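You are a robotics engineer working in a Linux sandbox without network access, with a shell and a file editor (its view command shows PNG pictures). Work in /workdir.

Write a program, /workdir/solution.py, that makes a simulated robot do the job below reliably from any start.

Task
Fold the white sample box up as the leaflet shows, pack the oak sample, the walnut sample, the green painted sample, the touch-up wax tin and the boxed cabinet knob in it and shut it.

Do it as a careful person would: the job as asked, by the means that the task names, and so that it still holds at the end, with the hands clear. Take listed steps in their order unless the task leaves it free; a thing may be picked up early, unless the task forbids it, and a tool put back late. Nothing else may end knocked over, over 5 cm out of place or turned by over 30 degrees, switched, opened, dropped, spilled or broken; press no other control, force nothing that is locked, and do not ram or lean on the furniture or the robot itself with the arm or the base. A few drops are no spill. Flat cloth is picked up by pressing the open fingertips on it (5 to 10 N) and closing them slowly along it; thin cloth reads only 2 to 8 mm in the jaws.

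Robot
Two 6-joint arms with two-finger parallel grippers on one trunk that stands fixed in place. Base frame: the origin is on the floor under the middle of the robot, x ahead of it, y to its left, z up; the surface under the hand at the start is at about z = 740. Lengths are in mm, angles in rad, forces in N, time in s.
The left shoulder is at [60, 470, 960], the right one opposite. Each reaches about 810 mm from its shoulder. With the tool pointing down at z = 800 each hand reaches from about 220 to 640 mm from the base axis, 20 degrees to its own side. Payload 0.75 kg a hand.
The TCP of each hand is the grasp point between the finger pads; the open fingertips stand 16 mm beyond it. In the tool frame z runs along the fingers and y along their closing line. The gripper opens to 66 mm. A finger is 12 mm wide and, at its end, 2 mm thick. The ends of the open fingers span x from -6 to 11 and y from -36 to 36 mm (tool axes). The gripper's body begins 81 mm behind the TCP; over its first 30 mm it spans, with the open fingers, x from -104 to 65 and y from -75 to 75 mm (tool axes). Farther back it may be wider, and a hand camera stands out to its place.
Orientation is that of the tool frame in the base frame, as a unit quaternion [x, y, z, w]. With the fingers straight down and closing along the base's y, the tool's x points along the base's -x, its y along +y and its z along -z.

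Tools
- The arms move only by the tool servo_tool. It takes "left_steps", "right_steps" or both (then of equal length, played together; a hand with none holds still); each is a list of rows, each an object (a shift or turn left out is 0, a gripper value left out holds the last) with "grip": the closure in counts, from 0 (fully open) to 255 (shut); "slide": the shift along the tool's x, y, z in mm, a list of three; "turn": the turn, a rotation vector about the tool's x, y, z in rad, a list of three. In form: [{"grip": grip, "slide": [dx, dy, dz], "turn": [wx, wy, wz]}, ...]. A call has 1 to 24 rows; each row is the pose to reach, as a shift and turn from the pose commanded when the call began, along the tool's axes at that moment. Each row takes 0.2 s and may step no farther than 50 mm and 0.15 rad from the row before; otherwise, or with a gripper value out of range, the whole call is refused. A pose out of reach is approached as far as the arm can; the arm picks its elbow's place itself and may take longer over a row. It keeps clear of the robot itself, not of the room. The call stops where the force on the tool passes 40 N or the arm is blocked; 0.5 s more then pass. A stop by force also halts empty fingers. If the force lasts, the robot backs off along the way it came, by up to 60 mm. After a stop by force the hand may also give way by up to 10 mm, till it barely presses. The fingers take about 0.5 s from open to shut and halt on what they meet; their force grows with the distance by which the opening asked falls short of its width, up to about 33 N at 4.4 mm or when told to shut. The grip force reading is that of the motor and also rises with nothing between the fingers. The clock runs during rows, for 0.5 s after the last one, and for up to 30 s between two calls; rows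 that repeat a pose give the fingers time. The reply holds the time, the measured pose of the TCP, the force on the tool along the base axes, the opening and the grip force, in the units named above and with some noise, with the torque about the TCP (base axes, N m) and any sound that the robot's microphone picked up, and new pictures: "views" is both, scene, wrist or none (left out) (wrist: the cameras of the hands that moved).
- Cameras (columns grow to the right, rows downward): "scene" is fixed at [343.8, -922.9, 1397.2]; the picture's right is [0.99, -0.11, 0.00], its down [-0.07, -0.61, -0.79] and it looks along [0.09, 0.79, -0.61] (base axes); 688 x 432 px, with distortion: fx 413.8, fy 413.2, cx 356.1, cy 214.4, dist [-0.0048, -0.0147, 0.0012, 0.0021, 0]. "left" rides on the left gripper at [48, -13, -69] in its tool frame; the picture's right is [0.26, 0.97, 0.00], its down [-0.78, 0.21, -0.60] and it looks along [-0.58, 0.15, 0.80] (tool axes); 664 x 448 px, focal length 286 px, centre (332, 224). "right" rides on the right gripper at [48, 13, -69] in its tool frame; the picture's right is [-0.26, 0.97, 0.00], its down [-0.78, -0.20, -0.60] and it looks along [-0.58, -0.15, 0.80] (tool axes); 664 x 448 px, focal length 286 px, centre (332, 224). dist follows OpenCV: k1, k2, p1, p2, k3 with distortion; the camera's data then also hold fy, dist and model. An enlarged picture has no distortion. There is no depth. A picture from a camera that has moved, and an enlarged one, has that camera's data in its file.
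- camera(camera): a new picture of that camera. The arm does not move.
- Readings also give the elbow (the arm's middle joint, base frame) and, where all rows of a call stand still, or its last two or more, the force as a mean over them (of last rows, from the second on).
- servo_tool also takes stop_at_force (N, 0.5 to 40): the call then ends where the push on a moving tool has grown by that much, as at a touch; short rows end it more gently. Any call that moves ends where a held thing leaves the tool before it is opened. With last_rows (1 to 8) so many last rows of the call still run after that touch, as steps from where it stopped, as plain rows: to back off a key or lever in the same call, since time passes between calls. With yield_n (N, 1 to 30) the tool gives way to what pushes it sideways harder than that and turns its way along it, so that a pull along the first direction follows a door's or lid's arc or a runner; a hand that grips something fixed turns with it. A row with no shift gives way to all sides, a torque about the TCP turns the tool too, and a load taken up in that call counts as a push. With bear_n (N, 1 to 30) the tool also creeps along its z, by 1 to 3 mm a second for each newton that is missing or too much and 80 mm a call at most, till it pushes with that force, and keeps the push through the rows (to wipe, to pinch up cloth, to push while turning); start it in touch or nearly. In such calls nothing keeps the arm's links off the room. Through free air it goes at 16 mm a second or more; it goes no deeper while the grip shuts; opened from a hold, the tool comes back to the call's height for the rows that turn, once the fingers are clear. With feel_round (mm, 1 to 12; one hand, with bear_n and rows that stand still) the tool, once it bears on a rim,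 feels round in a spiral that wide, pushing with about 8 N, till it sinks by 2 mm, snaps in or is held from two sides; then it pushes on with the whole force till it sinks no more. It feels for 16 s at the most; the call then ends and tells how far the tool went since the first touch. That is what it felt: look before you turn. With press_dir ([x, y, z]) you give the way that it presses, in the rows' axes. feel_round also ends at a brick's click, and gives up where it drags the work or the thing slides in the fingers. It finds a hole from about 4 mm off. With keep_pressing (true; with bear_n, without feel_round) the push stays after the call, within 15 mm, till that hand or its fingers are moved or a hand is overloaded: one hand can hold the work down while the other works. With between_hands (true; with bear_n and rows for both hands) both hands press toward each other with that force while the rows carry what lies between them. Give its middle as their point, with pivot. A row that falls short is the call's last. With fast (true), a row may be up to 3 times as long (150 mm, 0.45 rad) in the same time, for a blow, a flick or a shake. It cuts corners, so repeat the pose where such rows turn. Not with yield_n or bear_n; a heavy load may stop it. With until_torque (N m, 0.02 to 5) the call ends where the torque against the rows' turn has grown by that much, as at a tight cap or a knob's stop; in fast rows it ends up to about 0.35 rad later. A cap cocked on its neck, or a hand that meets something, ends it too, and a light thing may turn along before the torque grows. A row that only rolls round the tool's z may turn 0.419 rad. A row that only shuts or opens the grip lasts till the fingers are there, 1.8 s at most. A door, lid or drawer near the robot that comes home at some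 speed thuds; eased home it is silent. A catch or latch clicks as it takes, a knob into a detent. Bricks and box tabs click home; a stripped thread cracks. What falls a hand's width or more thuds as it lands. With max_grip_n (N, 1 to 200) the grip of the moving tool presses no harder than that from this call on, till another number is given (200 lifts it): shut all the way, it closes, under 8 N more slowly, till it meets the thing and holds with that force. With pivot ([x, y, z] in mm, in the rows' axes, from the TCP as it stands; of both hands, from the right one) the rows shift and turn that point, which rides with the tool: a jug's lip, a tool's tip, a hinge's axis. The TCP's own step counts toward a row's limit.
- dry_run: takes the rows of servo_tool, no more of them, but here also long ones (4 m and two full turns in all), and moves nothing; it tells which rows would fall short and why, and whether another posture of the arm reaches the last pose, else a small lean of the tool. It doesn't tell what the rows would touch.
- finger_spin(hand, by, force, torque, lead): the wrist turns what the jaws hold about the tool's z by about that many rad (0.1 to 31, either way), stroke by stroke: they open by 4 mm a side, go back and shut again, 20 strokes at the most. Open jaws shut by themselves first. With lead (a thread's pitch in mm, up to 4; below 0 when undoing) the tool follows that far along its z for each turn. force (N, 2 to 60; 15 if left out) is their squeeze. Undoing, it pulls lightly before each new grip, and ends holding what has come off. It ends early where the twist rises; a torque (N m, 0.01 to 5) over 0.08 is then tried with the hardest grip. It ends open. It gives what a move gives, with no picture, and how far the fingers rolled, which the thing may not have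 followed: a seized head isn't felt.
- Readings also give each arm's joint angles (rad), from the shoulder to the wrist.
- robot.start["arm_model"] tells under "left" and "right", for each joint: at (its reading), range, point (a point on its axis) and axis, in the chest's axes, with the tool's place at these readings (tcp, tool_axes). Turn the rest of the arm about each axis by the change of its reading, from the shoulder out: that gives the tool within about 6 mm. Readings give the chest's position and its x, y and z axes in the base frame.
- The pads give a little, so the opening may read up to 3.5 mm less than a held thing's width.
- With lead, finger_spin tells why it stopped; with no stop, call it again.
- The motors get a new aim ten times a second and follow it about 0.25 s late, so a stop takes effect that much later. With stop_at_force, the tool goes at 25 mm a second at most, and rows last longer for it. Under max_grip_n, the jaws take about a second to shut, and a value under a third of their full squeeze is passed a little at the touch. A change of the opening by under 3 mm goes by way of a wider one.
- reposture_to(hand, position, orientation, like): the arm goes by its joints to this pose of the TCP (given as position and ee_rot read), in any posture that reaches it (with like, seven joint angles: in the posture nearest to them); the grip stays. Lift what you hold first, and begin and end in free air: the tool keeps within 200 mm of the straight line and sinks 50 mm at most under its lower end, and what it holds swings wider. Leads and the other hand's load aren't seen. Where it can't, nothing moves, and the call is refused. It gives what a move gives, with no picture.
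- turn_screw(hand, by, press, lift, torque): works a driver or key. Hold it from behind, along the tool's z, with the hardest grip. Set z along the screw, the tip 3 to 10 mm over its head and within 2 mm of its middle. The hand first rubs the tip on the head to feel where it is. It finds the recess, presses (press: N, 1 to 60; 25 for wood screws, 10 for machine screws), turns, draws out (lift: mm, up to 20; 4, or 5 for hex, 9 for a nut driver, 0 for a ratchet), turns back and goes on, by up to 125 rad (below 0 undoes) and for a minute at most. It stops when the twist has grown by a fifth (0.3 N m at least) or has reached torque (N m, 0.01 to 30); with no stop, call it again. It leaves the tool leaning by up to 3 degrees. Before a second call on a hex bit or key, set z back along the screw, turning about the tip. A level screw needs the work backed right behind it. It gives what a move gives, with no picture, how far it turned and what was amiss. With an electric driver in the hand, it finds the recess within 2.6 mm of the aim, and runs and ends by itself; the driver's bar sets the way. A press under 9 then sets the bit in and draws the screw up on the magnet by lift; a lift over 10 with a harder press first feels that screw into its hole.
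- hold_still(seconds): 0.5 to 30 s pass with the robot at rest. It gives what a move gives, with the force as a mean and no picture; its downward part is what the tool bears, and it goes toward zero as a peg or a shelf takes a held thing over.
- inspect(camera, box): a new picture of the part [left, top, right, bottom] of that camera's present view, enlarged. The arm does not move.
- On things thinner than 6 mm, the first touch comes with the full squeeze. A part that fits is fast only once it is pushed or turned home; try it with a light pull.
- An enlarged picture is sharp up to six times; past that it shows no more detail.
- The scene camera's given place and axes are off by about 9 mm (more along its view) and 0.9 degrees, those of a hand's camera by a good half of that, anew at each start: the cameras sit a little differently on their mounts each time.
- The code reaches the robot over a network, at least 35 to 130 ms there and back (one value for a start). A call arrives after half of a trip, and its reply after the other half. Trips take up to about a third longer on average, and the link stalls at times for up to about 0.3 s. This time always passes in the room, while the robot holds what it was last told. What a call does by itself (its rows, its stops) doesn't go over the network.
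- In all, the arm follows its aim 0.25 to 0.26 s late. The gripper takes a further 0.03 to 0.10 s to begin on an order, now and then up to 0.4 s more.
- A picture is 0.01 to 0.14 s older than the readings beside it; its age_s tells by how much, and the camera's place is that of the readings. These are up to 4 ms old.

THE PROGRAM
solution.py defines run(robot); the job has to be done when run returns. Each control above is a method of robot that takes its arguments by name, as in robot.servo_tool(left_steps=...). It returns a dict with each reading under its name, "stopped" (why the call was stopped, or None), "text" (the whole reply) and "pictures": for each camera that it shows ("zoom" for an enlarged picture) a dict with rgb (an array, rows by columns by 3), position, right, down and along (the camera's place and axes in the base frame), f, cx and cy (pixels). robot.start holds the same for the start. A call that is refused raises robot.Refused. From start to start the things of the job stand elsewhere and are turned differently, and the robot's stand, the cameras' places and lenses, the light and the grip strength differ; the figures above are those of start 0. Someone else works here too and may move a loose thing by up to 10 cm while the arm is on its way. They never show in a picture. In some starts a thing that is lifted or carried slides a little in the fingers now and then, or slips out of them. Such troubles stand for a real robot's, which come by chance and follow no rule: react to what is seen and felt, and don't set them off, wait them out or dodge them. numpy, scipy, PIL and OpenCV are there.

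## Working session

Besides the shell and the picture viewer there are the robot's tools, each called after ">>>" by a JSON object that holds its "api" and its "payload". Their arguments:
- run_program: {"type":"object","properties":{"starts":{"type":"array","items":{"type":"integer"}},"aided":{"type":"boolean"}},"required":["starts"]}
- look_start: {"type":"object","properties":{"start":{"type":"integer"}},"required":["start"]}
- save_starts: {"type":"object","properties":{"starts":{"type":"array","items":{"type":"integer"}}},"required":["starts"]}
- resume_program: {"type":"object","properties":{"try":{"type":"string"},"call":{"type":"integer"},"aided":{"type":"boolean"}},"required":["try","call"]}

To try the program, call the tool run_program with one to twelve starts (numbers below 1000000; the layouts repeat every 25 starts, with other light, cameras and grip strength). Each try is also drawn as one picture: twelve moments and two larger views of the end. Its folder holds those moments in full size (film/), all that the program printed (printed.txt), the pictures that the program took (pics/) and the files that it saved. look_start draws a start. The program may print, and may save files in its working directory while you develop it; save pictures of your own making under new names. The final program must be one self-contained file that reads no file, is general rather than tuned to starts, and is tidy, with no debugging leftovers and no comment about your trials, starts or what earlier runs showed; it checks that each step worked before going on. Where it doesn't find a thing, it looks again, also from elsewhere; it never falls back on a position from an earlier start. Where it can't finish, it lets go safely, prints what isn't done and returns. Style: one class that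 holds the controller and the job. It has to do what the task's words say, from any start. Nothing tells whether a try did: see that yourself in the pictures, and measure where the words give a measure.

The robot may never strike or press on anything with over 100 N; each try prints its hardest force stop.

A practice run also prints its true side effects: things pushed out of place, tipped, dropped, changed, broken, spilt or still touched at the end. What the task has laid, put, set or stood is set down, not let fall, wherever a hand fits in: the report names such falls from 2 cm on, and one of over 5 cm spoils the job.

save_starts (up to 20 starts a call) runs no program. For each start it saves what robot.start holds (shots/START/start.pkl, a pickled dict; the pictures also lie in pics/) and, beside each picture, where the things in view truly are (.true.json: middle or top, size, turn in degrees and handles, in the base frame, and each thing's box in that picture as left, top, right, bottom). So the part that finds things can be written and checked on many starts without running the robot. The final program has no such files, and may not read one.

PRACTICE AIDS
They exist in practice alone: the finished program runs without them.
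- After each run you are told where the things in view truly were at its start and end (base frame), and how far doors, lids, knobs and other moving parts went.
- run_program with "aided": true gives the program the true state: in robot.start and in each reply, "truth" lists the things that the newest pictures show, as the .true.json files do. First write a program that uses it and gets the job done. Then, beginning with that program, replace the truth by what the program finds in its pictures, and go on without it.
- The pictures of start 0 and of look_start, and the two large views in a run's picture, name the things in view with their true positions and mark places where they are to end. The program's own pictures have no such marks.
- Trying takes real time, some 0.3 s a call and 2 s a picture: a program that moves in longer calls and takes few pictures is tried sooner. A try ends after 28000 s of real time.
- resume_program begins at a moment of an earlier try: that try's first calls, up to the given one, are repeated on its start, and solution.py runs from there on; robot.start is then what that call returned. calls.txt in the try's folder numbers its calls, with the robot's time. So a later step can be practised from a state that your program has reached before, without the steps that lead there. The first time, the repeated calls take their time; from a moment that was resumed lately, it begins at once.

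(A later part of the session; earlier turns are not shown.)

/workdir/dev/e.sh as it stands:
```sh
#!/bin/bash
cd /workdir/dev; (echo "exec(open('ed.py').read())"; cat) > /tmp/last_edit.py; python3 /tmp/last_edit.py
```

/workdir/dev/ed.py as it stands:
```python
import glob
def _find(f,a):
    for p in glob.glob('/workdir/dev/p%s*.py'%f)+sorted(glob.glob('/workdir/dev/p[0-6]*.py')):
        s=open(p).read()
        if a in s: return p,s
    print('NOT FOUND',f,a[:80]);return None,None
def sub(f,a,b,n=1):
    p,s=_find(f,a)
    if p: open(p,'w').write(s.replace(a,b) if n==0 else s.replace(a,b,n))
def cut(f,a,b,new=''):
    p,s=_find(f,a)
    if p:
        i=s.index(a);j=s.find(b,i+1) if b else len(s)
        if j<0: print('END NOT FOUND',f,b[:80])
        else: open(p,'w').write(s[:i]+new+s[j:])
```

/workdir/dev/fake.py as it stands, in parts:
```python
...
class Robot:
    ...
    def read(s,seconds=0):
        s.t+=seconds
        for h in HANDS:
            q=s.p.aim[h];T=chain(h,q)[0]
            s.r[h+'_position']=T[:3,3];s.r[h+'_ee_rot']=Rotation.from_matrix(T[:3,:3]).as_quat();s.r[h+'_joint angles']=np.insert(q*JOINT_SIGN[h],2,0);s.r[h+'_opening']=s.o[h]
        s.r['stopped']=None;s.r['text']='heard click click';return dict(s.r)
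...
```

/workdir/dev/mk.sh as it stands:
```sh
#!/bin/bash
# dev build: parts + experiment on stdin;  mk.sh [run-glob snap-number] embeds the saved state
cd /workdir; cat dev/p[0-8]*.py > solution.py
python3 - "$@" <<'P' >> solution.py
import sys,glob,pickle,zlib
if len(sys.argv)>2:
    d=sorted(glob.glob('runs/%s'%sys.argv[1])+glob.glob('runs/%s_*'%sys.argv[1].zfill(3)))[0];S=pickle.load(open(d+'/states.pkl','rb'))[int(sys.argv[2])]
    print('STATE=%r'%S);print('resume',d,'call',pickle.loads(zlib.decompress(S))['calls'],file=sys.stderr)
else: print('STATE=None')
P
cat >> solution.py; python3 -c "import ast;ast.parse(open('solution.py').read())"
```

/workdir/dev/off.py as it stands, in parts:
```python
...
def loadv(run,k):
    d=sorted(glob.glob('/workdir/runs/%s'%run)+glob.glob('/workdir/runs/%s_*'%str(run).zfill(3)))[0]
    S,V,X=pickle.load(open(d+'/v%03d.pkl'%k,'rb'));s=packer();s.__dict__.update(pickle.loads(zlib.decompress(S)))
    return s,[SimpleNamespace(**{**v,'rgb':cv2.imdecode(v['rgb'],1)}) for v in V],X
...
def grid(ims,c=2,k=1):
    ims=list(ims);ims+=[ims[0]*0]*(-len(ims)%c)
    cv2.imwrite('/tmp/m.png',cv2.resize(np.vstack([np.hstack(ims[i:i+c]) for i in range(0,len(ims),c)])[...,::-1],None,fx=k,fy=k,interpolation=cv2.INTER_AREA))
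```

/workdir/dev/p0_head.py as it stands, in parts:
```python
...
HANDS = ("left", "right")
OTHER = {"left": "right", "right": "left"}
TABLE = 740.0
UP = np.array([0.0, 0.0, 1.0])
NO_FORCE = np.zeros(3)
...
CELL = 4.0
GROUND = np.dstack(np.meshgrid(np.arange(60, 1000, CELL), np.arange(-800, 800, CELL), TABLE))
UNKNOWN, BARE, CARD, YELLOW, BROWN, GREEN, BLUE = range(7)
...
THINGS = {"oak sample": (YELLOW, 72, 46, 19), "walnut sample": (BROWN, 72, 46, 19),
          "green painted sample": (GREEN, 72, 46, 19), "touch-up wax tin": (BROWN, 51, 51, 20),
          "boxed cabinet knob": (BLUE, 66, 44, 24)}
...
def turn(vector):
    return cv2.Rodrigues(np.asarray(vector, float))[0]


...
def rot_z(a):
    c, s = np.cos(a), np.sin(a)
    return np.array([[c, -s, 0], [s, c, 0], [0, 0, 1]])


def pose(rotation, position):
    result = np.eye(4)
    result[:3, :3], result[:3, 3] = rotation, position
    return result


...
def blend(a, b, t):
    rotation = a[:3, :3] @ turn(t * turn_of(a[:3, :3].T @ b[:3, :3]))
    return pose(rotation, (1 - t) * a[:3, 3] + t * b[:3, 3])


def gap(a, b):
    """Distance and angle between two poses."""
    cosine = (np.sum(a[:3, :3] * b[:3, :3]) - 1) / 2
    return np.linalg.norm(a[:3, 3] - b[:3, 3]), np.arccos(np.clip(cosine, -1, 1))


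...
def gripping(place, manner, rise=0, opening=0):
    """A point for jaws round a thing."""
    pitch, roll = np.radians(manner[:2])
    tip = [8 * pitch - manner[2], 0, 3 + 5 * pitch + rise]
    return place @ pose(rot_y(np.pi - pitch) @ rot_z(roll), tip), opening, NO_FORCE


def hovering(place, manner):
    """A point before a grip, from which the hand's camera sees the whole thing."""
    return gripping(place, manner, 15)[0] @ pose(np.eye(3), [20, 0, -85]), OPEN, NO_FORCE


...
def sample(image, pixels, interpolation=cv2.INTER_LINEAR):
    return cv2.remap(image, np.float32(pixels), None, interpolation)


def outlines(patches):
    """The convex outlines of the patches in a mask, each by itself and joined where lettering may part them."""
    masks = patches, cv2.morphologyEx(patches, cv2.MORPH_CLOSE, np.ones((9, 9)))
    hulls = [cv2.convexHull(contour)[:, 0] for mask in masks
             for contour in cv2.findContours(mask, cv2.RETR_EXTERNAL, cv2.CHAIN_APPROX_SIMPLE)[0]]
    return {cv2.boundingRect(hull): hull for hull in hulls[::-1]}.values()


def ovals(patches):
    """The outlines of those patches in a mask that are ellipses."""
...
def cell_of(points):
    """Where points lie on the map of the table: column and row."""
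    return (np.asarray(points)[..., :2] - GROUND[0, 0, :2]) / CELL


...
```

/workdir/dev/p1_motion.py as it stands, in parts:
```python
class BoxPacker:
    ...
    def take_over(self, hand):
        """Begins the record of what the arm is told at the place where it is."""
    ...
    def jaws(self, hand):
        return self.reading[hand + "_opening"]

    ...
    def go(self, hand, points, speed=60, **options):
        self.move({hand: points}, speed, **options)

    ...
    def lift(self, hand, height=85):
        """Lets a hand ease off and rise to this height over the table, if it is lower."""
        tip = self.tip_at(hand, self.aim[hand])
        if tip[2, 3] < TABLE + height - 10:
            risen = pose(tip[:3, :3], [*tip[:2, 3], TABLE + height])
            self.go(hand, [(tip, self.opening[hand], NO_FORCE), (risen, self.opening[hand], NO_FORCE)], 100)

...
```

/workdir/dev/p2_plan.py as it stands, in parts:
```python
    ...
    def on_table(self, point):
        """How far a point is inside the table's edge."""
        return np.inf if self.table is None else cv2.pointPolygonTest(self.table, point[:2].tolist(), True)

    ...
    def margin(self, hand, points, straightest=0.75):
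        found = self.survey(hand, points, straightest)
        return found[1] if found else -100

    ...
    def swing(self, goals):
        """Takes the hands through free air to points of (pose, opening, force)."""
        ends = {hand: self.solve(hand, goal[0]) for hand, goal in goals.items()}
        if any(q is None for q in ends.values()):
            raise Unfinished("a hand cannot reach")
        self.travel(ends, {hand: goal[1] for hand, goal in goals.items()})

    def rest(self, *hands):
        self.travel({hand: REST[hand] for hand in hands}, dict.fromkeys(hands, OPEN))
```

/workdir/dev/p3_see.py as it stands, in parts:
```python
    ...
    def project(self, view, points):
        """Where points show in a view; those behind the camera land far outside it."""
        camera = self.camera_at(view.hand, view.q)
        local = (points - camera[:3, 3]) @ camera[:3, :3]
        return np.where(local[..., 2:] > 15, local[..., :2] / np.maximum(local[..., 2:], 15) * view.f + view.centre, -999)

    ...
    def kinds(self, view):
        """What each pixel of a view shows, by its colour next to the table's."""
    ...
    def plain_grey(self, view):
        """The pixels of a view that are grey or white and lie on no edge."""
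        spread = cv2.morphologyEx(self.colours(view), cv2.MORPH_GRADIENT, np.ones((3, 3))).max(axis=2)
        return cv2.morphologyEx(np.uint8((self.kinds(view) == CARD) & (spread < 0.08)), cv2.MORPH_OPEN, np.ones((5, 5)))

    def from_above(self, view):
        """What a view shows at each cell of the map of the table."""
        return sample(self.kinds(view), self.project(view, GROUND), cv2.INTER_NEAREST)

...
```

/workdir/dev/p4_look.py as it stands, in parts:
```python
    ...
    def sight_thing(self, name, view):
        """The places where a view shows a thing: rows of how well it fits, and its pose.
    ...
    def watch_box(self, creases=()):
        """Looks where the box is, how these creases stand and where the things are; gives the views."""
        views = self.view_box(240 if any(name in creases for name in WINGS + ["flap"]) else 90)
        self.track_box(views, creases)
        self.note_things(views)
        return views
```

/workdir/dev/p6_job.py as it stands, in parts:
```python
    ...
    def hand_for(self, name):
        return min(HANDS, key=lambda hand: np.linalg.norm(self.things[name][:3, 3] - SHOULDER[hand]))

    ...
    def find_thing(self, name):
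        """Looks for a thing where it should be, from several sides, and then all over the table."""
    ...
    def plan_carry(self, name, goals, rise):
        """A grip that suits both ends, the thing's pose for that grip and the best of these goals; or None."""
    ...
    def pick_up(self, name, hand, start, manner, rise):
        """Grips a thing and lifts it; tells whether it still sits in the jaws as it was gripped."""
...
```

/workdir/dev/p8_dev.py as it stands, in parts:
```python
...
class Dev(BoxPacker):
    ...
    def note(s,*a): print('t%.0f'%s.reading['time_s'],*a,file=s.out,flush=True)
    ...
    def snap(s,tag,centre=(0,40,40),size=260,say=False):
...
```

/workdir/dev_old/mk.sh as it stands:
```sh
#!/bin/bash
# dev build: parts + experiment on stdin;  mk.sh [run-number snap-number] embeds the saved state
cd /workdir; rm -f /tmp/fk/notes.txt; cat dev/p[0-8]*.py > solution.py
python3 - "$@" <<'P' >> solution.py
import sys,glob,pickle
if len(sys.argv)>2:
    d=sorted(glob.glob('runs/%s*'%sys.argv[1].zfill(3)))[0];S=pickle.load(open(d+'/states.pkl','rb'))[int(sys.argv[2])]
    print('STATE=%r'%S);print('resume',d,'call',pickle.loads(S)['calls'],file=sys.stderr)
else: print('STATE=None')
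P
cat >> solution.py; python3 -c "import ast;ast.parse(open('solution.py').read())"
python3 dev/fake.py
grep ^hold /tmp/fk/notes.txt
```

View /tmp/m.png

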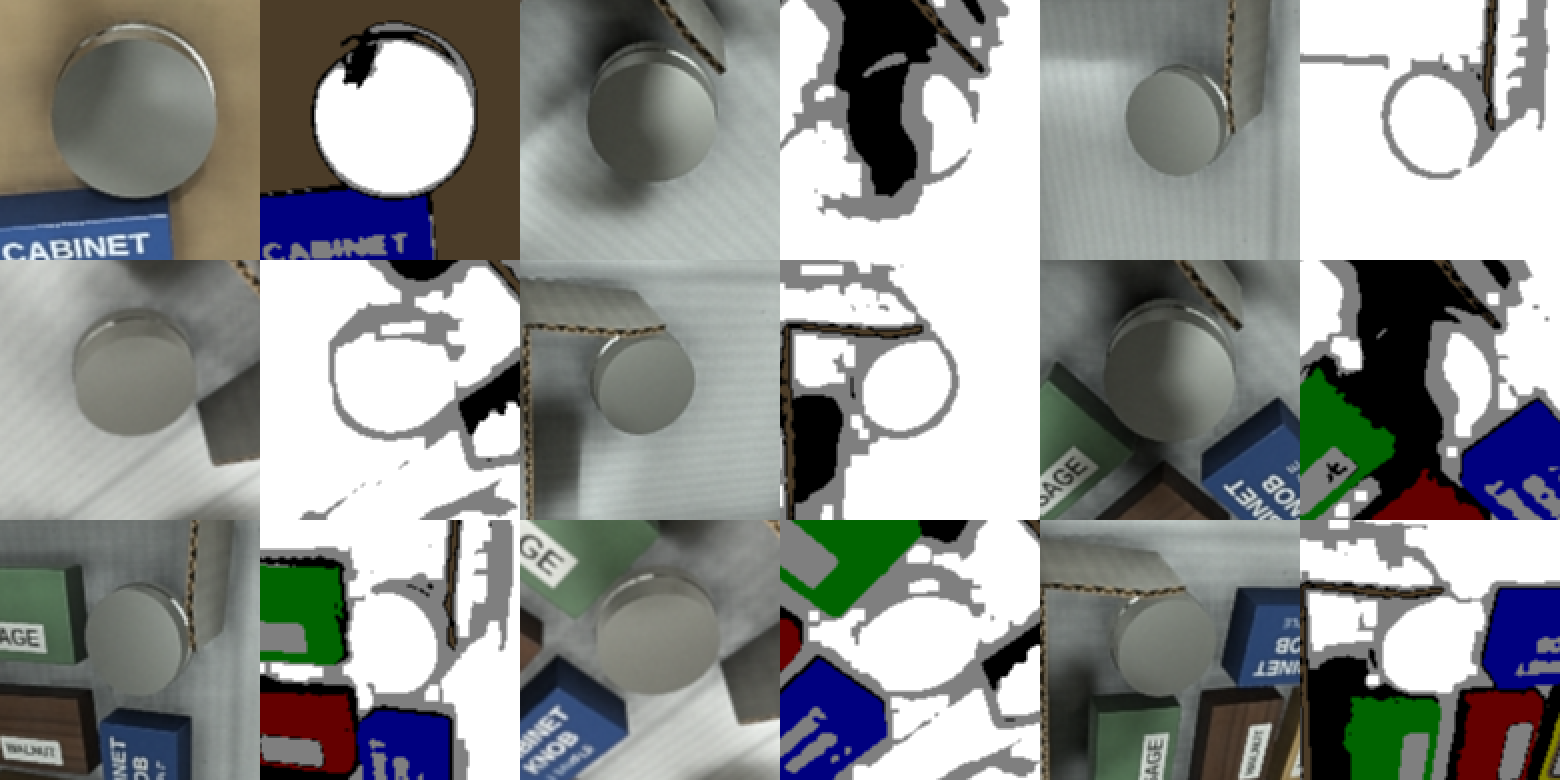

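```bash
cd /workdir/dev; ./e.sh <<'E'
cut('0','def ovals(patches):','def cell_of(points):','')
cut('3','    def plain_grey(self, view):','    def from_above(self, view):','')
sub('4','''        """The places where a view shows a thing: rows of how well it fits, and its pose.
        The tin is also known by its bare base, should it lie upside down."""
        (kind, length, width, height), eye''','''        """The places where a view shows a thing: rows of how well it fits, and its pose."""
        (kind, *_, height), eye''')
sub('4','''        for pixels in [*outlines(patches), *(ovals(self.plain_grey(view)) if length == width else ())]:''','''        for pixels in outlines(patches):''')
E
for f in p0 p3 p4; do diff ${f}_*.py ../dev_old/b101/${f}_*.py; done
cat > /tmp/b.py <<'E'
exec(open('/workdir/dev/off.py').read())
import multiprocessing as mp
N='touch-up wax tin'
def ring(self,view,R=24.5,eps=0.03,W=1.5):
    plane = cv2.resize(GROUND, None, fx=3, fy=3) + 21 * UP
    pixels=self.project(view,plane)
    self.kinds(view)
    colours=self.colours(view,0.8)
    warm, red, light = sample(np.float32(colours - self.table_colour[view.hand]), pixels).transpose(2, 0, 1)
    grey = (np.abs(warm + 0.4) < 0.18) & (np.abs(red) < 0.06) & sample(view.clear, pixels)
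    slopes = [cv2.Sobel(image, -1, 1, 0) + 1j * cv2.Sobel(image, -1, 0, 1) for image in (W*warm, light)]
    edges = sum(s**2 for s in slopes)/(sum(np.abs(s)**2 for s in slopes)+eps**2)
    offsets = np.add.outer(1j * np.arange(-21, 22), np.arange(-21, 22)) * CELL / 3
    k = np.maximum(0,1-np.abs(np.abs(offsets) - R)/1.5) * np.exp(2j*np.angle(offsets));k/=np.abs(k).sum()
    score = cv2.filter2D(edges.real, -1, k.real) + cv2.filter2D(edges.imag, -1, k.imag)
    score *= cv2.erode(grey, np.uint8(np.abs(offsets) < 18))
    return score.max(), plane.reshape(-1,3)[score.argmax()]
P=[loadv(105,k) for k in (49,53,54,55,56,81,82,83,84)];P=[(s,V[-1]) for s,V,X in P]
s,V,X=loadv(104,53);P+=[(s,v) for v in V]
if len(sys.argv)<2:
  for a in ((24.5,0.03,1.5),(24,0.03,1.5),(25,0.03,1.5),(24.5,0.06,1.5),(24.5,0.06,3),(24.5,0.1,3),(24.5,0.06,0)):
    t=time.time();r=[ring(s,v,*a) for s,v in P];print(a,' '.join('%.2f%s'%(q,'' if min(np.hypot(*(p[:2]-[353,7])),np.hypot(*(p[:2]-[509,466])))<8 else '!') for q,p in r),(time.time()-t)/len(P))
else:
  a=eval(sys.argv[1])
  def f(fn):
    d,k=fn.split('/')[-2:];s,V,X=loadv(d,int(k[1:4]));o=[]
    if s.table is None: return 0,o
    for i,v in enumerate(V):
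        q,p=ring(s,v,*a);o+=[(d,k,i,round(float(q),2),p[:2].round(),round(s.on_table(p)))]
    return len(V),o
  cv2.setNumThreads(1)
  with mp.Pool(os.cpu_count()) as P: R=P.map(f,sorted(glob.glob('/workdir/runs/101_*/v*.pkl')+glob.glob('/workdir/runs/093_*/v*.pkl'))[::3])
  print(sum(r[0] for r in R));o=[x for r in R for x in r[1]];print(len(o));[print(x) for x in sorted(o,key=lambda x:-x[3])[:25]]
E
time python3 /tmp/b.py
```

```text
20c20
< # Arms: shoulders, the joints that count the other way on the left, ranges, servo stiffness (N m/rad), friction (rad).
---
> # Arm: shoulders, signs of the joint readings, ranges, servo stiffness (N m/rad), friction (rad).
22c22
< MIRROR = {"left": np.array([-1.0, 1, 1, -1, 1, -1]), "right": np.ones(6)}
---
> JOINT_SIGN = {"left": np.array([-1.0, 1, 1, -1, 1, -1]), "right": np.ones(6)}
27a28
> MIRROR = {"left": np.array([-1.0, 1, 1, -1, 1, -1]), "right": np.ones(6)}
169a170,181
>     def match_box(self, views, turns, distance):
>         """Finds the box roughly, by its outline on the map, within these turns and this distance."""
>         eye = self.camera_at(views[0].hand, views[0].q)[:3, 3]
>         chart = sum(np.float32(kinds == CARD) - (kinds == BARE) for kinds in map(self.from_above, views))
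>         shapes = []
>         for placed, panel in zip(self.panel_poses(), PANELS.values()):
>             ways = apply(placed, [(*corner, 1.5) for corner in panel[3]]) - eye
>             shapes.append((eye + ways * (TABLE - eye[2]) / ways[:, 2:] - self.box[:3, 3])[:, :2])
>         near = np.linalg.norm(GROUND - self.box[:3, 3], axis=2) < distance
>         angle, place = best_match(np.sign(chart), shapes, 30, turns, near)
>         self.box = pose(rot_z(angle) @ self.box[:3, :3], place)
> 
34c34
<         near, options = np.linalg.norm(GROUND - [400, 0, TABLE], axis=2) < 260, []
---
>         options = []
36,40c36,37
<             self.errors = {hand: np.zeros(18) for hand in HANDS}
<             chart = sum(np.float32(kinds == CARD) - (kinds == BARE) for kinds in map(self.from_above, views))
<             shapes = [np.multiply(panel[3], [1, way]) for panel in PANELS.values()]
<             angle, place = best_match(np.sign(chart), shapes, 30, np.radians(np.arange(-90, 90, 4)), near)
<             self.box = pose(rot_z(angle) @ np.diag([1.0, way, 1]), place)
---
>             self.box, self.errors = pose(np.diag([1.0, way, 1]), [400, 0, TABLE]), {h: np.zeros(18) for h in HANDS}
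>             self.match_box(views, np.radians(np.arange(-90, 90, 4)), 260)
(24.5, 0.03, 1.5) 0.91 0.82 0.95 0.89 0.94 0.78 0.90 0.92 0.90 0.96 0.96 0.90 0.98 0.98 0.50! 0.95 0.54! 0.96 0.44! 0.96 0.61! 0.97 0.87 0.1970639539801556
(24, 0.03, 1.5) 0.87 0.69 0.88 0.86! 0.90 0.68 0.84 0.90 0.86 0.97 0.97 0.91 0.98 0.98 0.50! 0.95 0.55! 0.97 0.44! 0.96 0.62! 0.97 0.87 0.1664159919904626
(25, 0.03, 1.5) 0.91 0.84 0.95 0.88 0.95 0.81 0.89 0.89 0.90 0.95 0.95 0.90 0.97 0.98 0.51! 0.94 0.54! 0.94 0.44! 0.94 0.63! 0.96 0.86 0.18169056850930917
(24.5, 0.06, 1.5) 0.91 0.81 0.94 0.87 0.93 0.77 0.87 0.90 0.88 0.96 0.96 0.90 0.98 0.98 0.47! 0.94 0.52! 0.96 0.40! 0.96 0.60! 0.97 0.85 0.15048476924066959
(24.5, 0.06, 3) 0.93 0.85 0.95 0.90 0.94 0.82 0.92 0.92 0.92 0.95 0.95 0.89 0.97 0.97 0.47! 0.92 0.50! 0.94 0.38! 0.95 0.60! 0.96 0.84 0.15215684020000955
(24.5, 0.1, 3) 0.93 0.84 0.94 0.87 0.93 0.80 0.89 0.90 0.89 0.95 0.95 0.88 0.97 0.97 0.43! 0.92 0.47! 0.94 0.34! 0.95 0.57! 0.96 0.84 0.15493069524350372
(24.5, 0.06, 0) 0.66 0.72 0.93 0.83! 0.90 0.67 0.76 0.84! 0.79 0.92 0.93 0.85 0.88 0.96 0.49! 0.91 0.56! 0.95 0.42! 0.73 0.59! 0.87 0.73 0.15057767992434296
real	0m27.194s
user	0m28.291s
sys	0m1.212s
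```

```bash
cd /workdir/dev; time python3 /tmp/b.py "(24.5,0.06,3)"
```

```text
944
944
('093_start47', 'v002.pkl', 4, 0.9, array([360., 356.]), 172)
('093_start35', 'v068.pkl', 2, 0.81, array([396.,  99.]), 208)
('093_start35', 'v002.pkl', 6, 0.76, array([560., 135.]), 324)
('101_start55', 'v036.pkl', 0, 0.75, array([463., -99.]), 234)
('101_start66', 'v022.pkl', 1, 0.75, array([516., -13.]), 328)
('093_start29', 'v010.pkl', 1, 0.73, array([403.,  88.]), 174)
('101_start55', 'v048.pkl', 1, 0.73, array([377., -57.]), 149)
('093_start47', 'v002.pkl', 6, 0.72, array([275., -45.]), 87)
('101_start68', 'v023.pkl', 0, 0.72, array([387., -24.]), 155)
('093_start35', 'v008.pkl', 1, 0.71, array([548., 100.]), 336)
('093_start59', 'v009.pkl', 0, 0.71, array([433.,  11.]), 245)
('101_start56', 'v018.pkl', 1, 0.71, array([463., -71.]), 274)
('101_start64', 'v014.pkl', 1, 0.71, array([511., -15.]), 323)
('093_start52', 'v009.pkl', 0, 0.7, array([455., 209.]), 258)
('101_start67', 'v009.pkl', 1, 0.69, array([444., -41.]), 213)
('101_start68', 'v002.pkl', 9, 0.69, array([588., -13.]), 347)
('093_start35', 'v005.pkl', 0, 0.68, array([544.,  72.]), 340)
('093_start35', 'v020.pkl', 1, 0.68, array([ 520., -173.]), 332)
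('093_start47', 'v014.pkl', 0, 0.68, array([433.,  51.]), 245)
('093_start51', 'v011.pkl', 0, 0.68, array([536., 145.]), 296)
('093_start58', 'v002.pkl', 9, 0.68, array([549.,  93.]), 316)
('093_start59', 'v021.pkl', 1, 0.68, array([456.,  15.]), 268)
('101_start63', 'v006.pkl', 0, 0.68, array([287.,  56.]), 56)
('101_start65', 'v014.pkl', 0, 0.68, array([340., -16.]), 57)
('101_start66', 'v016.pkl', 0, 0.68, array([501.,   9.]), 313)
real	2m17.078s
user	4m10.949s
sys	0m12.030s
```

```bash
cd /workdir/dev; python3 - <<'E'
s=open('/tmp/b.py').read()
s=s.replace("W=1.5):","W=1.5,S=2):").replace("for image in (W*warm, light)]","for image in (x-cv2.GaussianBlur(x,(0,0),S) for x in (W*warm, light))]")
s=s.replace("((24.5,0.03,1.5),(24,0.03,1.5),(25,0.03,1.5),(24.5,0.06,1.5),(24.5,0.06,3),(24.5,0.1,3),(24.5,0.06,0))","((24.5,0.03,3,2),(24.5,0.06,3,2),(24.5,0.1,3,2),(24.5,0.03,3,1),(24.5,0.06,3,1),(24.5,0.06,3,3))")
open('/tmp/b.py','w').write(s)
E
python3 /tmp/b.py;  python3 /tmp/b.py "(24.5,0.06,3,2)" | head -14
```

```text
(24.5, 0.03, 3, 2) 0.88 0.83 0.86 0.85 0.84 0.74 0.74 0.76 0.68 0.92 0.92 0.73 0.90 0.88 0.40! 0.92 0.43! 0.91 0.38! 0.89 0.48! 0.88 0.63! 0.24837274136750595
(24.5, 0.06, 3, 2) 0.88 0.81 0.85 0.82 0.82 0.73 0.71 0.73 0.65 0.91 0.91 0.68 0.89 0.87 0.39! 0.91 0.37! 0.90 0.35! 0.87 0.46! 0.87 0.59! 0.2063676585321841
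(24.5, 0.1, 3, 2) 0.88 0.77 0.81 0.76 0.78 0.70 0.66 0.67 0.61 0.90 0.90 0.60 0.88 0.85 0.35! 0.88 0.32! 0.88 0.35! 0.85 0.43! 0.86 0.52! 0.23674272454303244
(24.5, 0.03, 3, 1) 0.88 0.75 0.81 0.75 0.81 0.72 0.69 0.72 0.71 0.88 0.89 0.50 0.88 0.83 0.35! 0.85 0.33! 0.85 0.36! 0.82 0.42! 0.84 0.54! 0.23005612000175144
(24.5, 0.06, 3, 1) 0.86 0.70 0.75 0.67 0.75 0.69 0.63 0.63 0.63 0.86 0.85 0.43 0.84 0.78 0.29! 0.78 0.27! 0.82 0.35! 0.79 0.39! 0.82 0.43! 0.234445799951968
(24.5, 0.06, 3, 3) 0.89 0.84 0.89 0.86 0.85 0.71 0.73 0.78 0.69 0.93 0.93 0.76 0.92 0.90 0.41! 0.93 0.42! 0.91 0.40! 0.91 0.59! 0.91 0.66 0.2381322902181874
944
944
('093_start47', 'v002.pkl', 4, 0.85, array([357., 356.]), 169)
('093_start35', 'v002.pkl', 2, 0.71, array([289., 119.]), 101)
('093_start51', 'v011.pkl', 0, 0.67, array([535., 148.]), 297)
('101_start55', 'v024.pkl', 1, 0.66, array([ 553., -144.]), 324)
('101_start66', 'v010.pkl', 0, 0.66, array([272.,  28.]), 83)
('101_start67', 'v015.pkl', 1, 0.66, array([ 541., -151.]), 311)
('093_start47', 'v002.pkl', 6, 0.65, array([275., -44.]), 87)
('101_start64', 'v002.pkl', 4, 0.65, array([488.,  80.]), 300)
('101_start68', 'v002.pkl', 8, 0.65, array([324.,  37.]), 92)
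('101_start66', 'v001.pkl', 5, 0.64, array([ 396., -284.]), 189)
('093_start47', 'v014.pkl', 0, 0.63, array([525.,  12.]), 337)
('093_start59', 'v087.pkl', 0, 0.63, array([301.,  56.]), 113)
```

```bash
cd /workdir; cat > /tmp/a.py <<'E'
exec(open('/workdir/dev/off.py').read())
from numpy import array
L=[('093_start47', 'v002.pkl', 4, 0.85, array([357., 356.]), 169),
('093_start35', 'v002.pkl', 2, 0.71, array([289., 119.]), 101),
('093_start51', 'v011.pkl', 0, 0.67, array([535., 148.]), 297),
('101_start55', 'v024.pkl', 1, 0.66, array([ 553., -144.]), 324),
('101_start66', 'v010.pkl', 0, 0.66, array([272.,  28.]), 83),
('093_start47', 'v002.pkl', 6, 0.65, array([275., -44.]), 87),
('101_start64', 'v002.pkl', 4, 0.65, array([488.,  80.]), 300),
('101_start66', 'v001.pkl', 5, 0.64, array([ 396., -284.]), 189),
('093_start35', 'v068.pkl', 2, 0.81, array([396.,  99.]), 208),
('101_start55', 'v036.pkl', 0, 0.75, array([463., -99.]), 234),
('101_start66', 'v022.pkl', 1, 0.75, array([516., -13.]), 328),
('093_start29', 'v010.pkl', 1, 0.73, array([403.,  88.]), 174)]
ims=[]
for d,k,i,q,p,_ in L:
    s,V,X=loadv(d,int(k[1:4]));v=V[i]
    g=np.dstack(np.meshgrid(np.arange(-60,60,.5)+p[0],np.arange(-60,60,.5)+p[1],761.))
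    im=sample(v.rgb,s.project(v,g));cv2.circle(im,(120,120),3,(255,0,0),1);ims.append(im)
grid(ims,6)
E
python3 /tmp/a.py
```

```text
(no output)
```

View /tmp/m.png

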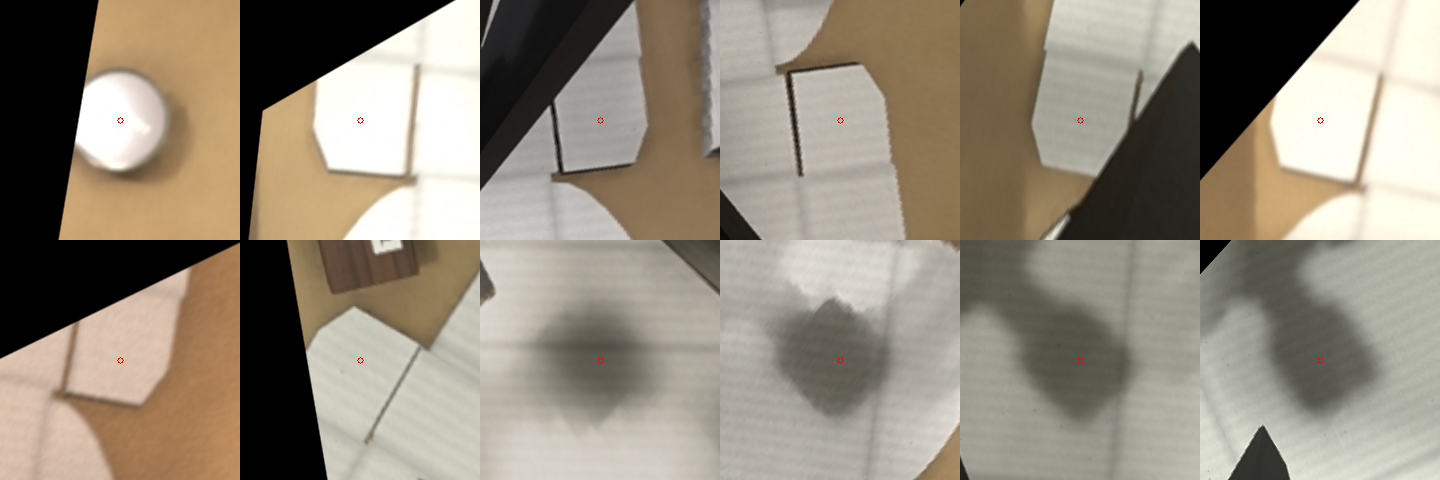

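```bash
cd /workdir/dev; python3 - <<'E'
s=open('/tmp/b.py').read()
s=s.replace("+eps**2)\n","+eps**2);edges=edges**2\n").replace("np.exp(2j","np.exp(4j")
s=s.replace("((24.5,0.03,3,2),(24.5,0.06,3,2),(24.5,0.1,3,2),(24.5,0.03,3,1),(24.5,0.06,3,1),(24.5,0.06,3,3))","((24.5,0.03,3,2),(24.5,0.03,3,3),(24.5,0.03,3,5),(24.5,0.03,3,30),(24.5,0.03,5,5),(24.5,0.03,5,30))")
open('/tmp/b.py','w').write(s)
E
python3 /tmp/b.py;  python3 /tmp/b.py "(24.5,0.03,4,30)" | head -12;python3 /tmp/b.py "(24.5,0.03,4,4)" | head -12
```

```text
(24.5, 0.03, 3, 2) 0.76 0.68 0.73 0.68 0.69 0.58 0.55 0.57 0.45 0.81 0.80 0.43 0.81 0.78 0.22! 0.81 0.18! 0.80 0.22! 0.74 0.27! 0.76 0.30 0.2821365957674773
(24.5, 0.03, 3, 3) 0.77 0.72 0.77 0.75 0.75 0.52 0.59 0.59 0.53 0.85 0.83 0.55 0.84 0.83 0.25! 0.83 0.22! 0.82 0.25! 0.79 0.32! 0.82 0.41 0.24099019299382748
(24.5, 0.03, 3, 5) 0.77 0.73 0.81 0.79 0.82 0.50 0.59 0.55 0.51 0.87 0.85 0.59 0.87 0.87 0.27! 0.83 0.31! 0.82 0.29! 0.80 0.35! 0.85 0.51 0.24686484751494034
(24.5, 0.03, 3, 30) 0.84 0.63 0.88 0.79 0.87 0.71 0.77 0.75 0.77 0.91 0.90 0.82 0.94 0.94 0.36! 0.88 0.30! 0.85 0.33! 0.89 0.34! 0.93 0.76 0.35676386045373004
(24.5, 0.03, 5, 5) 0.77 0.74 0.80 0.79 0.80 0.52 0.59 0.56 0.52 0.84 0.83 0.58 0.83 0.85 0.28! 0.79 0.30! 0.77 0.29! 0.77 0.34! 0.82 0.50 0.24240144439365552
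(24.5, 0.03, 5, 30) 0.85 0.67 0.88 0.79 0.87 0.73 0.78 0.74 0.75 0.90 0.89 0.81 0.92 0.92 0.36! 0.86 0.32! 0.82 0.34! 0.88 0.31! 0.91 0.75 0.35927661605503247
944
944
('093_start47', 'v002.pkl', 4, 0.77, array([357., 356.]), 169)
('093_start35', 'v068.pkl', 2, 0.54, array([396., 100.]), 208)
('101_start64', 'v002.pkl', 0, 0.51, array([903.,   1.]), -19)
('093_start35', 'v002.pkl', 0, 0.5, array([884.,  80.]), 0)
('101_start50', 'v003.pkl', 0, 0.48, array([ 852., -185.]), 80)
('101_start56', 'v003.pkl', 0, 0.48, array([ 779., -263.]), 52)
('101_start56', 'v042.pkl', 1, 0.48, array([ 868., -193.]), -37)
('101_start66', 'v019.pkl', 0, 0.48, array([392., 128.]), 199)
('093_start52', 'v003.pkl', 9, 0.47, array([797.,  37.]), 88)
('093_start53', 'v043.pkl', 0, 0.47, array([797., 132.]), 86)
944
944
('093_start47', 'v002.pkl', 4, 0.73, array([357., 356.]), 169)
('093_start29', 'v022.pkl', 0, 0.41, array([ 492., -217.]), 258)
('101_start55', 'v078.pkl', 0, 0.41, array([316., -87.]), 87)
('101_start68', 'v002.pkl', 5, 0.41, array([587., -21.]), 349)
('093_start35', 'v002.pkl', 2, 0.4, array([291., 119.]), 103)
('093_start52', 'v003.pkl', 1, 0.4, array([ 545., -148.]), 338)
('101_start56', 'v003.pkl', 4, 0.4, array([ 893., -171.]), -62)
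('093_start35', 'v026.pkl', 1, 0.39, array([513.,  12.]), 325)
('093_start47', 'v017.pkl', 0, 0.39, array([ 308., -140.]), 120)
('093_start57', 'v032.pkl', 0, 0.39, array([996., -93.]), -60)
```

```bash
cd /workdir/dev; ./e.sh <<'E'
sub('4','''        (kind, *_, height), eye = THINGS[name],''','''        (kind, length, width, height), eye = THINGS[name],''')
sub('4','''        return sightings

''','''        return sightings + (self.sight_base(name, view) if length == width else [])

    def sight_base(self, name, view):
        """The same for a tin that lies upside down, and shows as a grey disc with an edge all round."""
        (*_, width, height), places = THINGS[name], cv2.resize(GROUND, None, fx=3, fy=3)
        pixels = self.project(view, places + height * UP)
        warm, red, light = sample(self.colours(view, 0.8) - self.table_colour[view.hand], pixels).transpose(2, 0, 1)
        grey = (np.abs(warm + 0.4) < 0.18) & (np.abs(red) < 0.06) & sample(view.clear, pixels)
        # Directions are complex numbers at four times their angle, so that a square's edges cancel out on the ring.
        slopes = np.array([cv2.Sobel(image, -1, 1, 0) + 1j * cv2.Sobel(image, -1, 0, 1) for image in (4 * warm, light)])
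        edges = (np.sum(slopes ** 2, axis=0) / (np.sum(np.abs(slopes) ** 2, axis=0) + 0.001)) ** 2
        offsets = np.add.outer(1j * np.arange(-21, 22), np.arange(-21, 22)) * CELL / 3
        ring = np.maximum(0, 1.5 - np.abs(np.abs(offsets) - 0.48 * width)) * np.exp(4j * np.angle(offsets))
        score = cv2.filter2D(edges.real, -1, ring.real) + cv2.filter2D(edges.imag, -1, ring.imag)
        score *= cv2.erode(grey, np.uint8(np.abs(offsets) < 0.35 * width)) / np.abs(ring).sum()
        place = places.reshape(-1, 3)[score.argmax()]
        return [(score.max(), pose(np.eye(3), place))] if score.max() > 0.66 and self.on_table(place) > 0 else []

''')
sub('4','''        """Notes the things that these views show well, and gives their names."""
        noted = []
        for name in names:
            sightings = [sighting for view in views for sighting in self.sight_thing(name, view)]
''','''        """Notes the things that these views show well, and gives their names.
        A poor fit does not count where another thing of that colour lies."""
        noted = []
        for name in names:
            rivals = [self.things[other] for other in self.things.keys() - {name} if THINGS[other][0] == THINGS[name][0]]
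            sightings = [(quality, place) for view in views for quality, place in self.sight_thing(name, view)
                         if quality > GOOD_FIT or all(gap(place, rival)[0] > 25 for rival in rivals)]
''')
sub('4','least=0.76','least=GOOD_FIT')
sub('0','''          "boxed cabinet knob": (BLUE, 66, 44, 24)}
''','''          "boxed cabinet knob": (BLUE, 66, 44, 24)}
GOOD_FIT = 0.76
''')
sub('0','# The things to pack: colour, length, width and height.','# The things to pack (colour, length, width and height), and how well an outline must fit one to be sure of it.')
sub('6','''        width = THINGS[name][2]
        self.go(hand, [gripping(start, manner, 28''','''        width, height = THINGS[name][2:]
        self.go(hand, [gripping(start, manner, 28''')
sub('6','''        if abs(self.jaws(hand) - width) > 7:''','''        if abs(self.jaws(hand) - width) > 7 and abs(self.jaws(hand) - height) > 3.5:''')
sub('6','''        """Grips a thing and lifts it; tells whether it still sits in the jaws as it was gripped."""''','''        """Grips a thing that lies flat or on its side and lifts it; tells whether it stays as it was gripped."""''')
E
./mk.sh 103 24 <<'E'
def run(robot):
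    Dev.snaps=False;s=Dev(robot);s.robot.calls=289;s.limit=5
    for h in HANDS: s.take_over(h);s.opening[h]=s.jaws(h)
    s.snap('x');s.watch_box()
    for name in ('oak sample','walnut sample'):
        s.find_thing(name);h=s.hand_for(name);s.rest(OTHER[h])
        m,a,b=s.plan_carry(name,[s.things[name],s.things[name]@pose(rot_z(np.pi),0)],40)
        s.swing({h:hovering(a,m)});s.pick_up(name,h,a,m,40)
        for sg in (1,-1):
            P=a@pose(turn([sg*0.95,0,0]),[0,0,50])
            if s.margin(h,[gripping(P,m)],0.2)>0:
                s.go(h,[gripping(P,m)],100);break
        try: s.go(h,[gripping(P,m,0,66)]*5)
        except Unfinished: pass
        s.go(h,[(gripping(P,m)[0]@pose(np.eye(3),[0,0,-60]),66,NO_FORCE)],100)
        s.lift(h);s.watch_box();s.note(s.robot.fresh.get(name));s.snap('side')
    s.run()
E
```

```text
resume runs/103_start73 call 267
```

>>> {"api": "resume_program", "payload": {"try": "102_start73", "call": 289, "aided": true}}

```text
start 73: the program ran to its end; ended at 1004 s after 160 calls; force stops 0; side effects: none; picture: runs/106_start73/film.png
truly, at the start (base frame, mm): white sample box middle [402.0, -67.0, 741.0], turned -15.0 degrees; oak sample middle [451.0, -355.0, 749.0], turned -28.0 degrees; white sample box inside top [402.0, -65.0, 743.0], turned -15.0 degrees; walnut sample middle [632.0, -285.0, 749.0], turned 12.0 degrees; green painted sample middle [722.0, -419.0, 749.0], turned 42.0 degrees; touch-up wax tin middle [500.0, 347.0, 750.0], turned -82.0 degrees; boxed cabinet knob middle [564.0, 459.0, 752.0], turned 111.0 degrees; white sample box left back ear middle [298.0, 82.0, 741.0], turned to 0.0 degrees (shut 90.0, open 0.0); white sample box left lid wing middle [338.0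, 195.0, 741.0], turned to 0.0 degrees (shut 90.0, open 0.0); white sample box back wall middle [432.0, 48.0, 741.0], turned to -0.0 degrees (shut 90.0, open 0.0); white sample box lid middle [462.0, 158.0, 741.0], turned to 0.0 degrees (shut 90.0, open 0.0); white sample box left side middle [267.0, -31.0, 741.0], turned to 0.0 degrees (shut 90.0, open 0.0); white sample box lid flap middle [490.0, 264.0, 741.0], turned to 0.0 degrees (shut 90.0, open 0.0); white sample box right lid wing middle [587.0, 129.0, 741.0], turned to 0.0 degrees (shut 90.0, open 0.0); white sample box right back ear middle [566.0, 11.0, 741.0], turned to 0.0 degrees (shut 90.0, open 0.0); white sample box left front ear middle [237.0, -145.0, 741.0], turned to -0.0 degrees (shut 90.0, open 0.0)
truly, at the end (base frame, mm): white sample box middle [394.0, -41.0, 741.0], turned 0.0 degrees; white sample box wall top middle [393.0, -130.0, 797.0], turned to 82.0 degrees (shut 90.0, open 0.0); white sample box left front ear middle [311.0, -130.0, 769.0], turned to 89.6 degrees (shut 90.0, open 0.0); white sample box front wall middle [393.0, -133.0, 769.0], turned to 89.5 degrees (shut 90.0, open 0.0); white sample box inner wall middle [393.0, -126.0, 770.0], turned to 97.2 degrees (shut 90.0, open 0.0); white sample box lid flap middle [393.0, -122.0, 769.0], turned to 86.5 degrees (shut 90.0, open 0.0); white sample box lid middle [394.0, -34.0, 795.0], turned to 93.4 degrees (shut 90.0, open 0.0); white sample box left back ear middle [311.0, 47.0, 769.0], turned to 90.2 degrees (shut 90.0, open 0.0); white sample box back wall middle [394.0, 51.0, 769.0], turned to 87.9 degrees (shut 90.0, open 0.0); white sample box left lid wing middle [289.0, -37.0, 773.0], turned to 95.5 degrees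 (shut 90.0, open 0.0); white sample box left side middle [282.0, -41.0, 769.0], turned to 89.5 degrees (shut 90.0, open 0.0); white sample box right side middle [505.0, -42.0, 769.0], turned to 89.5 degrees (shut 90.0, open 0.0)
truly, parts that move: white sample box left back ear turns from 90 (shut) to 0 (open) degrees: 0 at the start, 0 to 94.5 on the way, 90.2 at the end; white sample box left lid wing turns from 90 (shut) to 0 (open) degrees: 0 at the start, 0 to 95.7 on the way, 95.5 at the end; white sample box back wall turns from 90 (shut) to 0 (open) degrees: -0 at the start, -0 to 87.9 on the way, 87.9 at the end; white sample box lid turns from 90 (shut) to 0 (open) degrees: 0 at the start, -1.2 to 93.4 on the way, 93.4 at the end; white sample box left side turns from 90 (shut) to 0 (open) degrees: 0 at the start, 0 to 90 on the way, 89.5 at the end; white sample box lid flap turns from 90 (shut) to 0 (open) degrees: 0 at the start, 0 to 88 on the way, 86.5 at the end; white sample box right lid wing turns from 90 (shut) to 0 (open) degrees: 0 at the start, 0 to 101.1 on the way, 100.8 at the end; white sample box right back ear turns from 90 (shut) to 0 (open) degrees: 0 at the start, 0 to 91.6 on the way, 90.2 at the end
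The box is folded up, packed and shut.
```

```bash
cd /workdir; cut -c1-220 runs/106_start73/notes.txt
```

```text
t675   v47 LOST box 454 -80 3.3 err 58.4 -41.2 3.1 ag 2/143
t675   v47 watch box 398 -38 0.0 err 2.3 0.6 -0.2 ag 105/138
t675   v47 watch waln 637 -282 err [ 4.9  3.  20.7]
t692   v48 find_ oak  454 -353 err [2.9 1.9 0.9]
t705   v50 held oak  iou 0.83 43145 jaws 45.2 tilt 0 dz 8 h 42
t716   v51 watch box 398 -38 0.1 err 2.4 0.7 -0.2 ag 127/139
t716 {'name': 'oak sample', 'centre': [446.0, -363.0, 749.0], 'size': [72.0, 46.0, 19.0], 'yaw': -31.0, 'tilt': 0, 'foot_top_z': [740.0, 759.0]}
t720   v52 find_ waln 634 -282 err [ 1.9  3.  -0.2]
t730   v54 held waln iou 0.99 48604 jaws 44.9 tilt 0 dz 8 h 39
t740   v55 watch box 398 -37 0.1 err 2.3 0.9 -0.1 ag 125/139
t740   v55 watch touc 511 464 err [3.7 1.  0. ]
t740 {'name': 'walnut sample', 'centre': [631.0, -274.0, 749.0], 'size': [72.0, 46.0, 19.0], 'yaw': 8.0, 'tilt': 0, 'foot_top_z': [740.0, 759.0]}
t740 > packing the things #28
t740 >> packing the oak sample #28
t743   v56 find_ oak  449 -361 err [2.7 2.  1. ]
t746   carry oak  (0, 0, 0) [ 448.7 -361. ] [455.8 -63.3]
t751   v57 carry 
t757   v58 find_ oak  449 -361 err [2.8 2.3 1.2]
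t767   v60 held oak  iou 0.82 43137 jaws 45.2 tilt 0 dz 9 h 90
t778   v61 find_ oak  458 -64 err [ 2.8  2.9 -0.8]
t778 >> packing the touch-up wax tin #28
t781   v62 find_ touc 508 465 err [1.  2.3 0. ]
t784   carry touc (0, 0, 0) [508.  465.3] [351.6   8.4]
t787   v63 carry touc 508 467 err [1.  3.7 0. ]
t793   v65 held touc iou 0.00 0 jaws 49.3 tilt 180 dz 8 h 89
t807   v66 find_ waln 636 -272 err [  4.6   1.9 -13.5]
t810   v67 find_ oak  462 -67 err [6.9 0.5 9.5]; touc 353 8 err [3.3 1.  0. ]
t810 >> packing the boxed cabinet knob #28
t814   v68 find_ boxe 566 463 err [1.9 4.4 0.6]
t814   carry boxe (10, 0, 0) [565.9 463.4] [423.6   4.6]
t818   v69 carry boxe 566 463 err [ 2.   3.6 -0.7]
t824   v71 held boxe iou 1.00 35716 jaws 42.9 tilt 1 dz 8 h 90
t839   v72 find_ waln 636 -272 err [  5.2   2.2 -11.9]; boxe 427 6 err [ 5.2  1.2 -0.7]
t839 >> packing the walnut sample #28
t842   v73 find_ waln 633 -272 err [ 2.2  2.2 -0.3]
t846   carry waln (10, 0, 0) [ 633.2 -271.8] [397.8 -63.5]
t848   v74 carry waln 633 -272 err [ 2.4  2.2 -0.4]
t855   v76 held waln iou 0.99 46168 jaws 44.9 tilt 0 dz 8 h 86
t866   v77 find_ waln 399 -57 err [ 4.9  5.7 -2.8]
t866 >> packing the green painted sample #28
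t870   v78 find_ gree 725 -416 err [ 3.   2.9 -0.4]
t870   carry gree (30, 180, 0) [ 725.  -416.1] [339.8 -63.6]
t877   v79 carry gree 724 -418 err [1.9 1.  0.6]
t882   v81 held gree iou 0.97 47461 jaws 44.9 tilt 1 dz 2 h 89
t897   v82 find_ gree 341 -58 err [ 3.7  4.6 -0.7]
t900   v83 watch box 396 -38 -0.4 err 1.4 1.1 -0.4 ag 119/139
t900   v83 watch waln 409 -51 err [ 7.4  9.6 -5. ]
t900   v84 pack waln 409 -51 err [ 7.4  9.6 -5. ]; gree 341 -55 err [ 4.4  7.5 -2.4]
t904   v85 find_ oak  462 -64 err [3.5 3.4 0.1]
t910   v86 find_ 
t912   v87 find_ touc 352 8 err [3. 1. 0.]
t912 > shutting the lid #29
t919   v88 confi box 399 -40 0.4 err 4.1 -0.4 0.4 ag 15/18
t1002   v89 shut? box 395 -39 -0.2 err 1.8 2.7 0.0 BW88/88 LID93/93 FLAP88/86
t1004 END #35 box 395 -39 -0.2 err 1.8 2.7 0.0 LFE90/90 LBE94/90 FW90/90 WT83/82 IW97/97 BW88/88 LID93/93 LW94/96 FLAP88/86 {'oak ': [63.0, -29.0, 12.0], 'waln': [7.0, -23.0, 12.0], 'gree': [-58.0, -26.0, 12.0], 'touc': 
```

```bash
cd /workdir/dev; ./mk.sh 103 24 <<'E'
def run(robot):
    Dev.snaps=False;s=Dev(robot);s.robot.calls=289;s.limit=5
    for h in HANDS: s.take_over(h);s.opening[h]=s.jaws(h)
    s.snap('x');s.watch_box()
    for name in ('oak sample','walnut sample','green painted sample','boxed cabinet knob'):
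        s.find_thing(name);h=s.hand_for(name);s.rest(OTHER[h])
        m,a,b=s.plan_carry(name,[s.things[name],s.things[name]@pose(rot_z(np.pi),0)],40)
        s.swing({h:hovering(a,m)});s.pick_up(name,h,a,m,60)
        at={'oak ':(560,-440),'waln':(650,-300),'gree':(680,-470),'boxe':(620,440)}[name[:4]]
        opts=[]
        for yaw in range(-180,180,15):
            for sg in (1,-1):
                A=pose(rot_z(np.radians(yaw))@a[:3,:3],[*at,TABLE])
                P=A@pose(turn([sg*1.2,0,0]),[0,0,40]);way=[gripping(blend(a,A,t),m,70) for t in (0,.25,.5,.75,1)]+[gripping(A@pose(turn([sg*t,0,0]),[0,0,70]),m) for t in (.3,.6,.9,1.2)]+[gripping(P,m)]
                opts.append((s.margin(h,way,0.0)-abs(yaw)/100,yaw,sg,P,way))
        mg,_,_,P,way=max(opts);s.note('margin',mg)
        try:
            s.go(h,way,100)
            s.go(h,[gripping(P,m,0,56)]*5,views='wrist')
        except Unfinished as e: s.note(e)
        s.go(h,[(gripping(P,m)[0]@pose(np.eye(3),[0,0,-40]),56,NO_FORCE)],30)
        s.lift(h);s.watch_box();s.note(s.robot.fresh.get(name));s.snap('side')
    s.run()
E
```

```text
resume runs/103_start73 call 267
```

>>> {"api": "resume_program", "payload": {"try": "102_start73", "call": 289, "aided": true}}

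```text
start 73: the program ran to its end; ended at 1066 s after 196 calls; force stops 1, the hardest at 40 N; side effects: none; picture: runs/107_start73/film.png
truly, at the start (base frame, mm): white sample box middle [402.0, -67.0, 741.0], turned -15.0 degrees; oak sample middle [451.0, -355.0, 749.0], turned -28.0 degrees; white sample box inside top [402.0, -65.0, 743.0], turned -15.0 degrees; walnut sample middle [632.0, -285.0, 749.0], turned 12.0 degrees; green painted sample middle [722.0, -419.0, 749.0], turned 42.0 degrees; touch-up wax tin middle [500.0, 347.0, 750.0], turned -82.0 degrees; boxed cabinet knob middle [564.0, 459.0, 752.0], turned 111.0 degrees; white sample box left back ear middle [298.0, 82.0, 741.0], turned to 0.0 degrees (shut 90.0, open 0.0); white sample box left lid wing middle [338.0, 195.0, 741.0], turned to 0.0 degrees (shut 90.0, open 0.0); white sample box back wall middle [432.0, 48.0, 741.0], turned to -0.0 degrees (shut 90.0, open 0.0); white sample box lid middle [462.0, 158.0, 741.0], turned to 0.0 degrees (shut 90.0, open 0.0); white sample box left side middle [267.0, -31.0, 741.0], turned to 0.0 degrees (shut 90.0, open 0.0); white sample box lid flap middle [490.0, 264.0, 741.0], turned to 0.0 degrees (shut 90.0, open 0.0); white sample box right lid wing middle [587.0, 129.0, 741.0], turned to 0.0 degrees (shut 90.0, open 0.0); white sample box right back ear middle [566.0, 11.0, 741.0], turned to 0.0 degrees (shut 90.0, open 0.0); white sample box left front ear middle [237.0, -145.0, 741.0], turned to -0.0 degrees (shut 90.0, open 0.0)
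truly, at the end (base frame, mm): white sample box middle [393.0, -39.0, 741.0], turned -1.0 degrees; white sample box wall top middle [392.0, -128.0, 797.0], turned to 82.1 degrees (shut 90.0, open 0.0); white sample box left front ear middle [309.0, -127.0, 769.0], turned to 89.6 degrees (shut 90.0, open 0.0); white sample box front wall middle [392.0, -131.0, 769.0], turned to 89.5 degrees (shut 90.0, open 0.0); white sample box inner wall middle [392.0, -124.0, 770.0], turned to 97.1 degrees (shut 90.0, open 0.0); white sample box left back ear middle [311.0, 50.0, 769.0], turned to 89.6 degrees (shut 90.0, open 0.0); white sample box lid middle [393.0, -32.0, 794.0], turned to 93.9 degrees (shut 90.0, open 0.0); white sample box back wall middle [394.0, 53.0, 769.0], turned to 87.8 degrees (shut 90.0, open 0.0); white sample box left side middle [281.0, -38.0, 769.0], turned to 89.6 degrees (shut 90.0, open 0.0); white sample box left lid wing middle [288.0, -34.0, 772.0], turned to 95.4 degrees (shut 90.0, open 0.0); white sample box right side middle [504.0, -41.0, 769.0], turned to 89.5 degrees (shut 90.0, open 0.0)
truly, parts that move: white sample box left back ear turns from 90 (shut) to 0 (open) degrees: 0 at the start, 0 to 94.5 on the way, 89.6 at the end; white sample box left lid wing turns from 90 (shut) to 0 (open) degrees: 0 at the start, 0 to 95.7 on the way, 95.4 at the end; white sample box back wall turns from 90 (shut) to 0 (open) degrees: -0 at the start, -0 to 87.8 on the way, 87.8 at the end; white sample box lid turns from 90 (shut) to 0 (open) degrees: 0 at the start, -1.3 to 93.9 on the way, 93.9 at the end; white sample box left side turns from 90 (shut) to 0 (open) degrees: 0 at the start, 0 to 90 on the way, 89.6 at the end; white sample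 box lid flap turns from 90 (shut) to 0 (open) degrees: 0 at the start, 0 to 88.9 on the way, 86 at the end; white sample box right lid wing turns from 90 (shut) to 0 (open) degrees: 0 at the start, 0 to 101.1 on the way, 100.8 at the end; white sample box right back ear turns from 90 (shut) to 0 (open) degrees: 0 at the start, 0 to 91.6 on the way, 89.5 at the end
The box is folded up, packed and shut.
```

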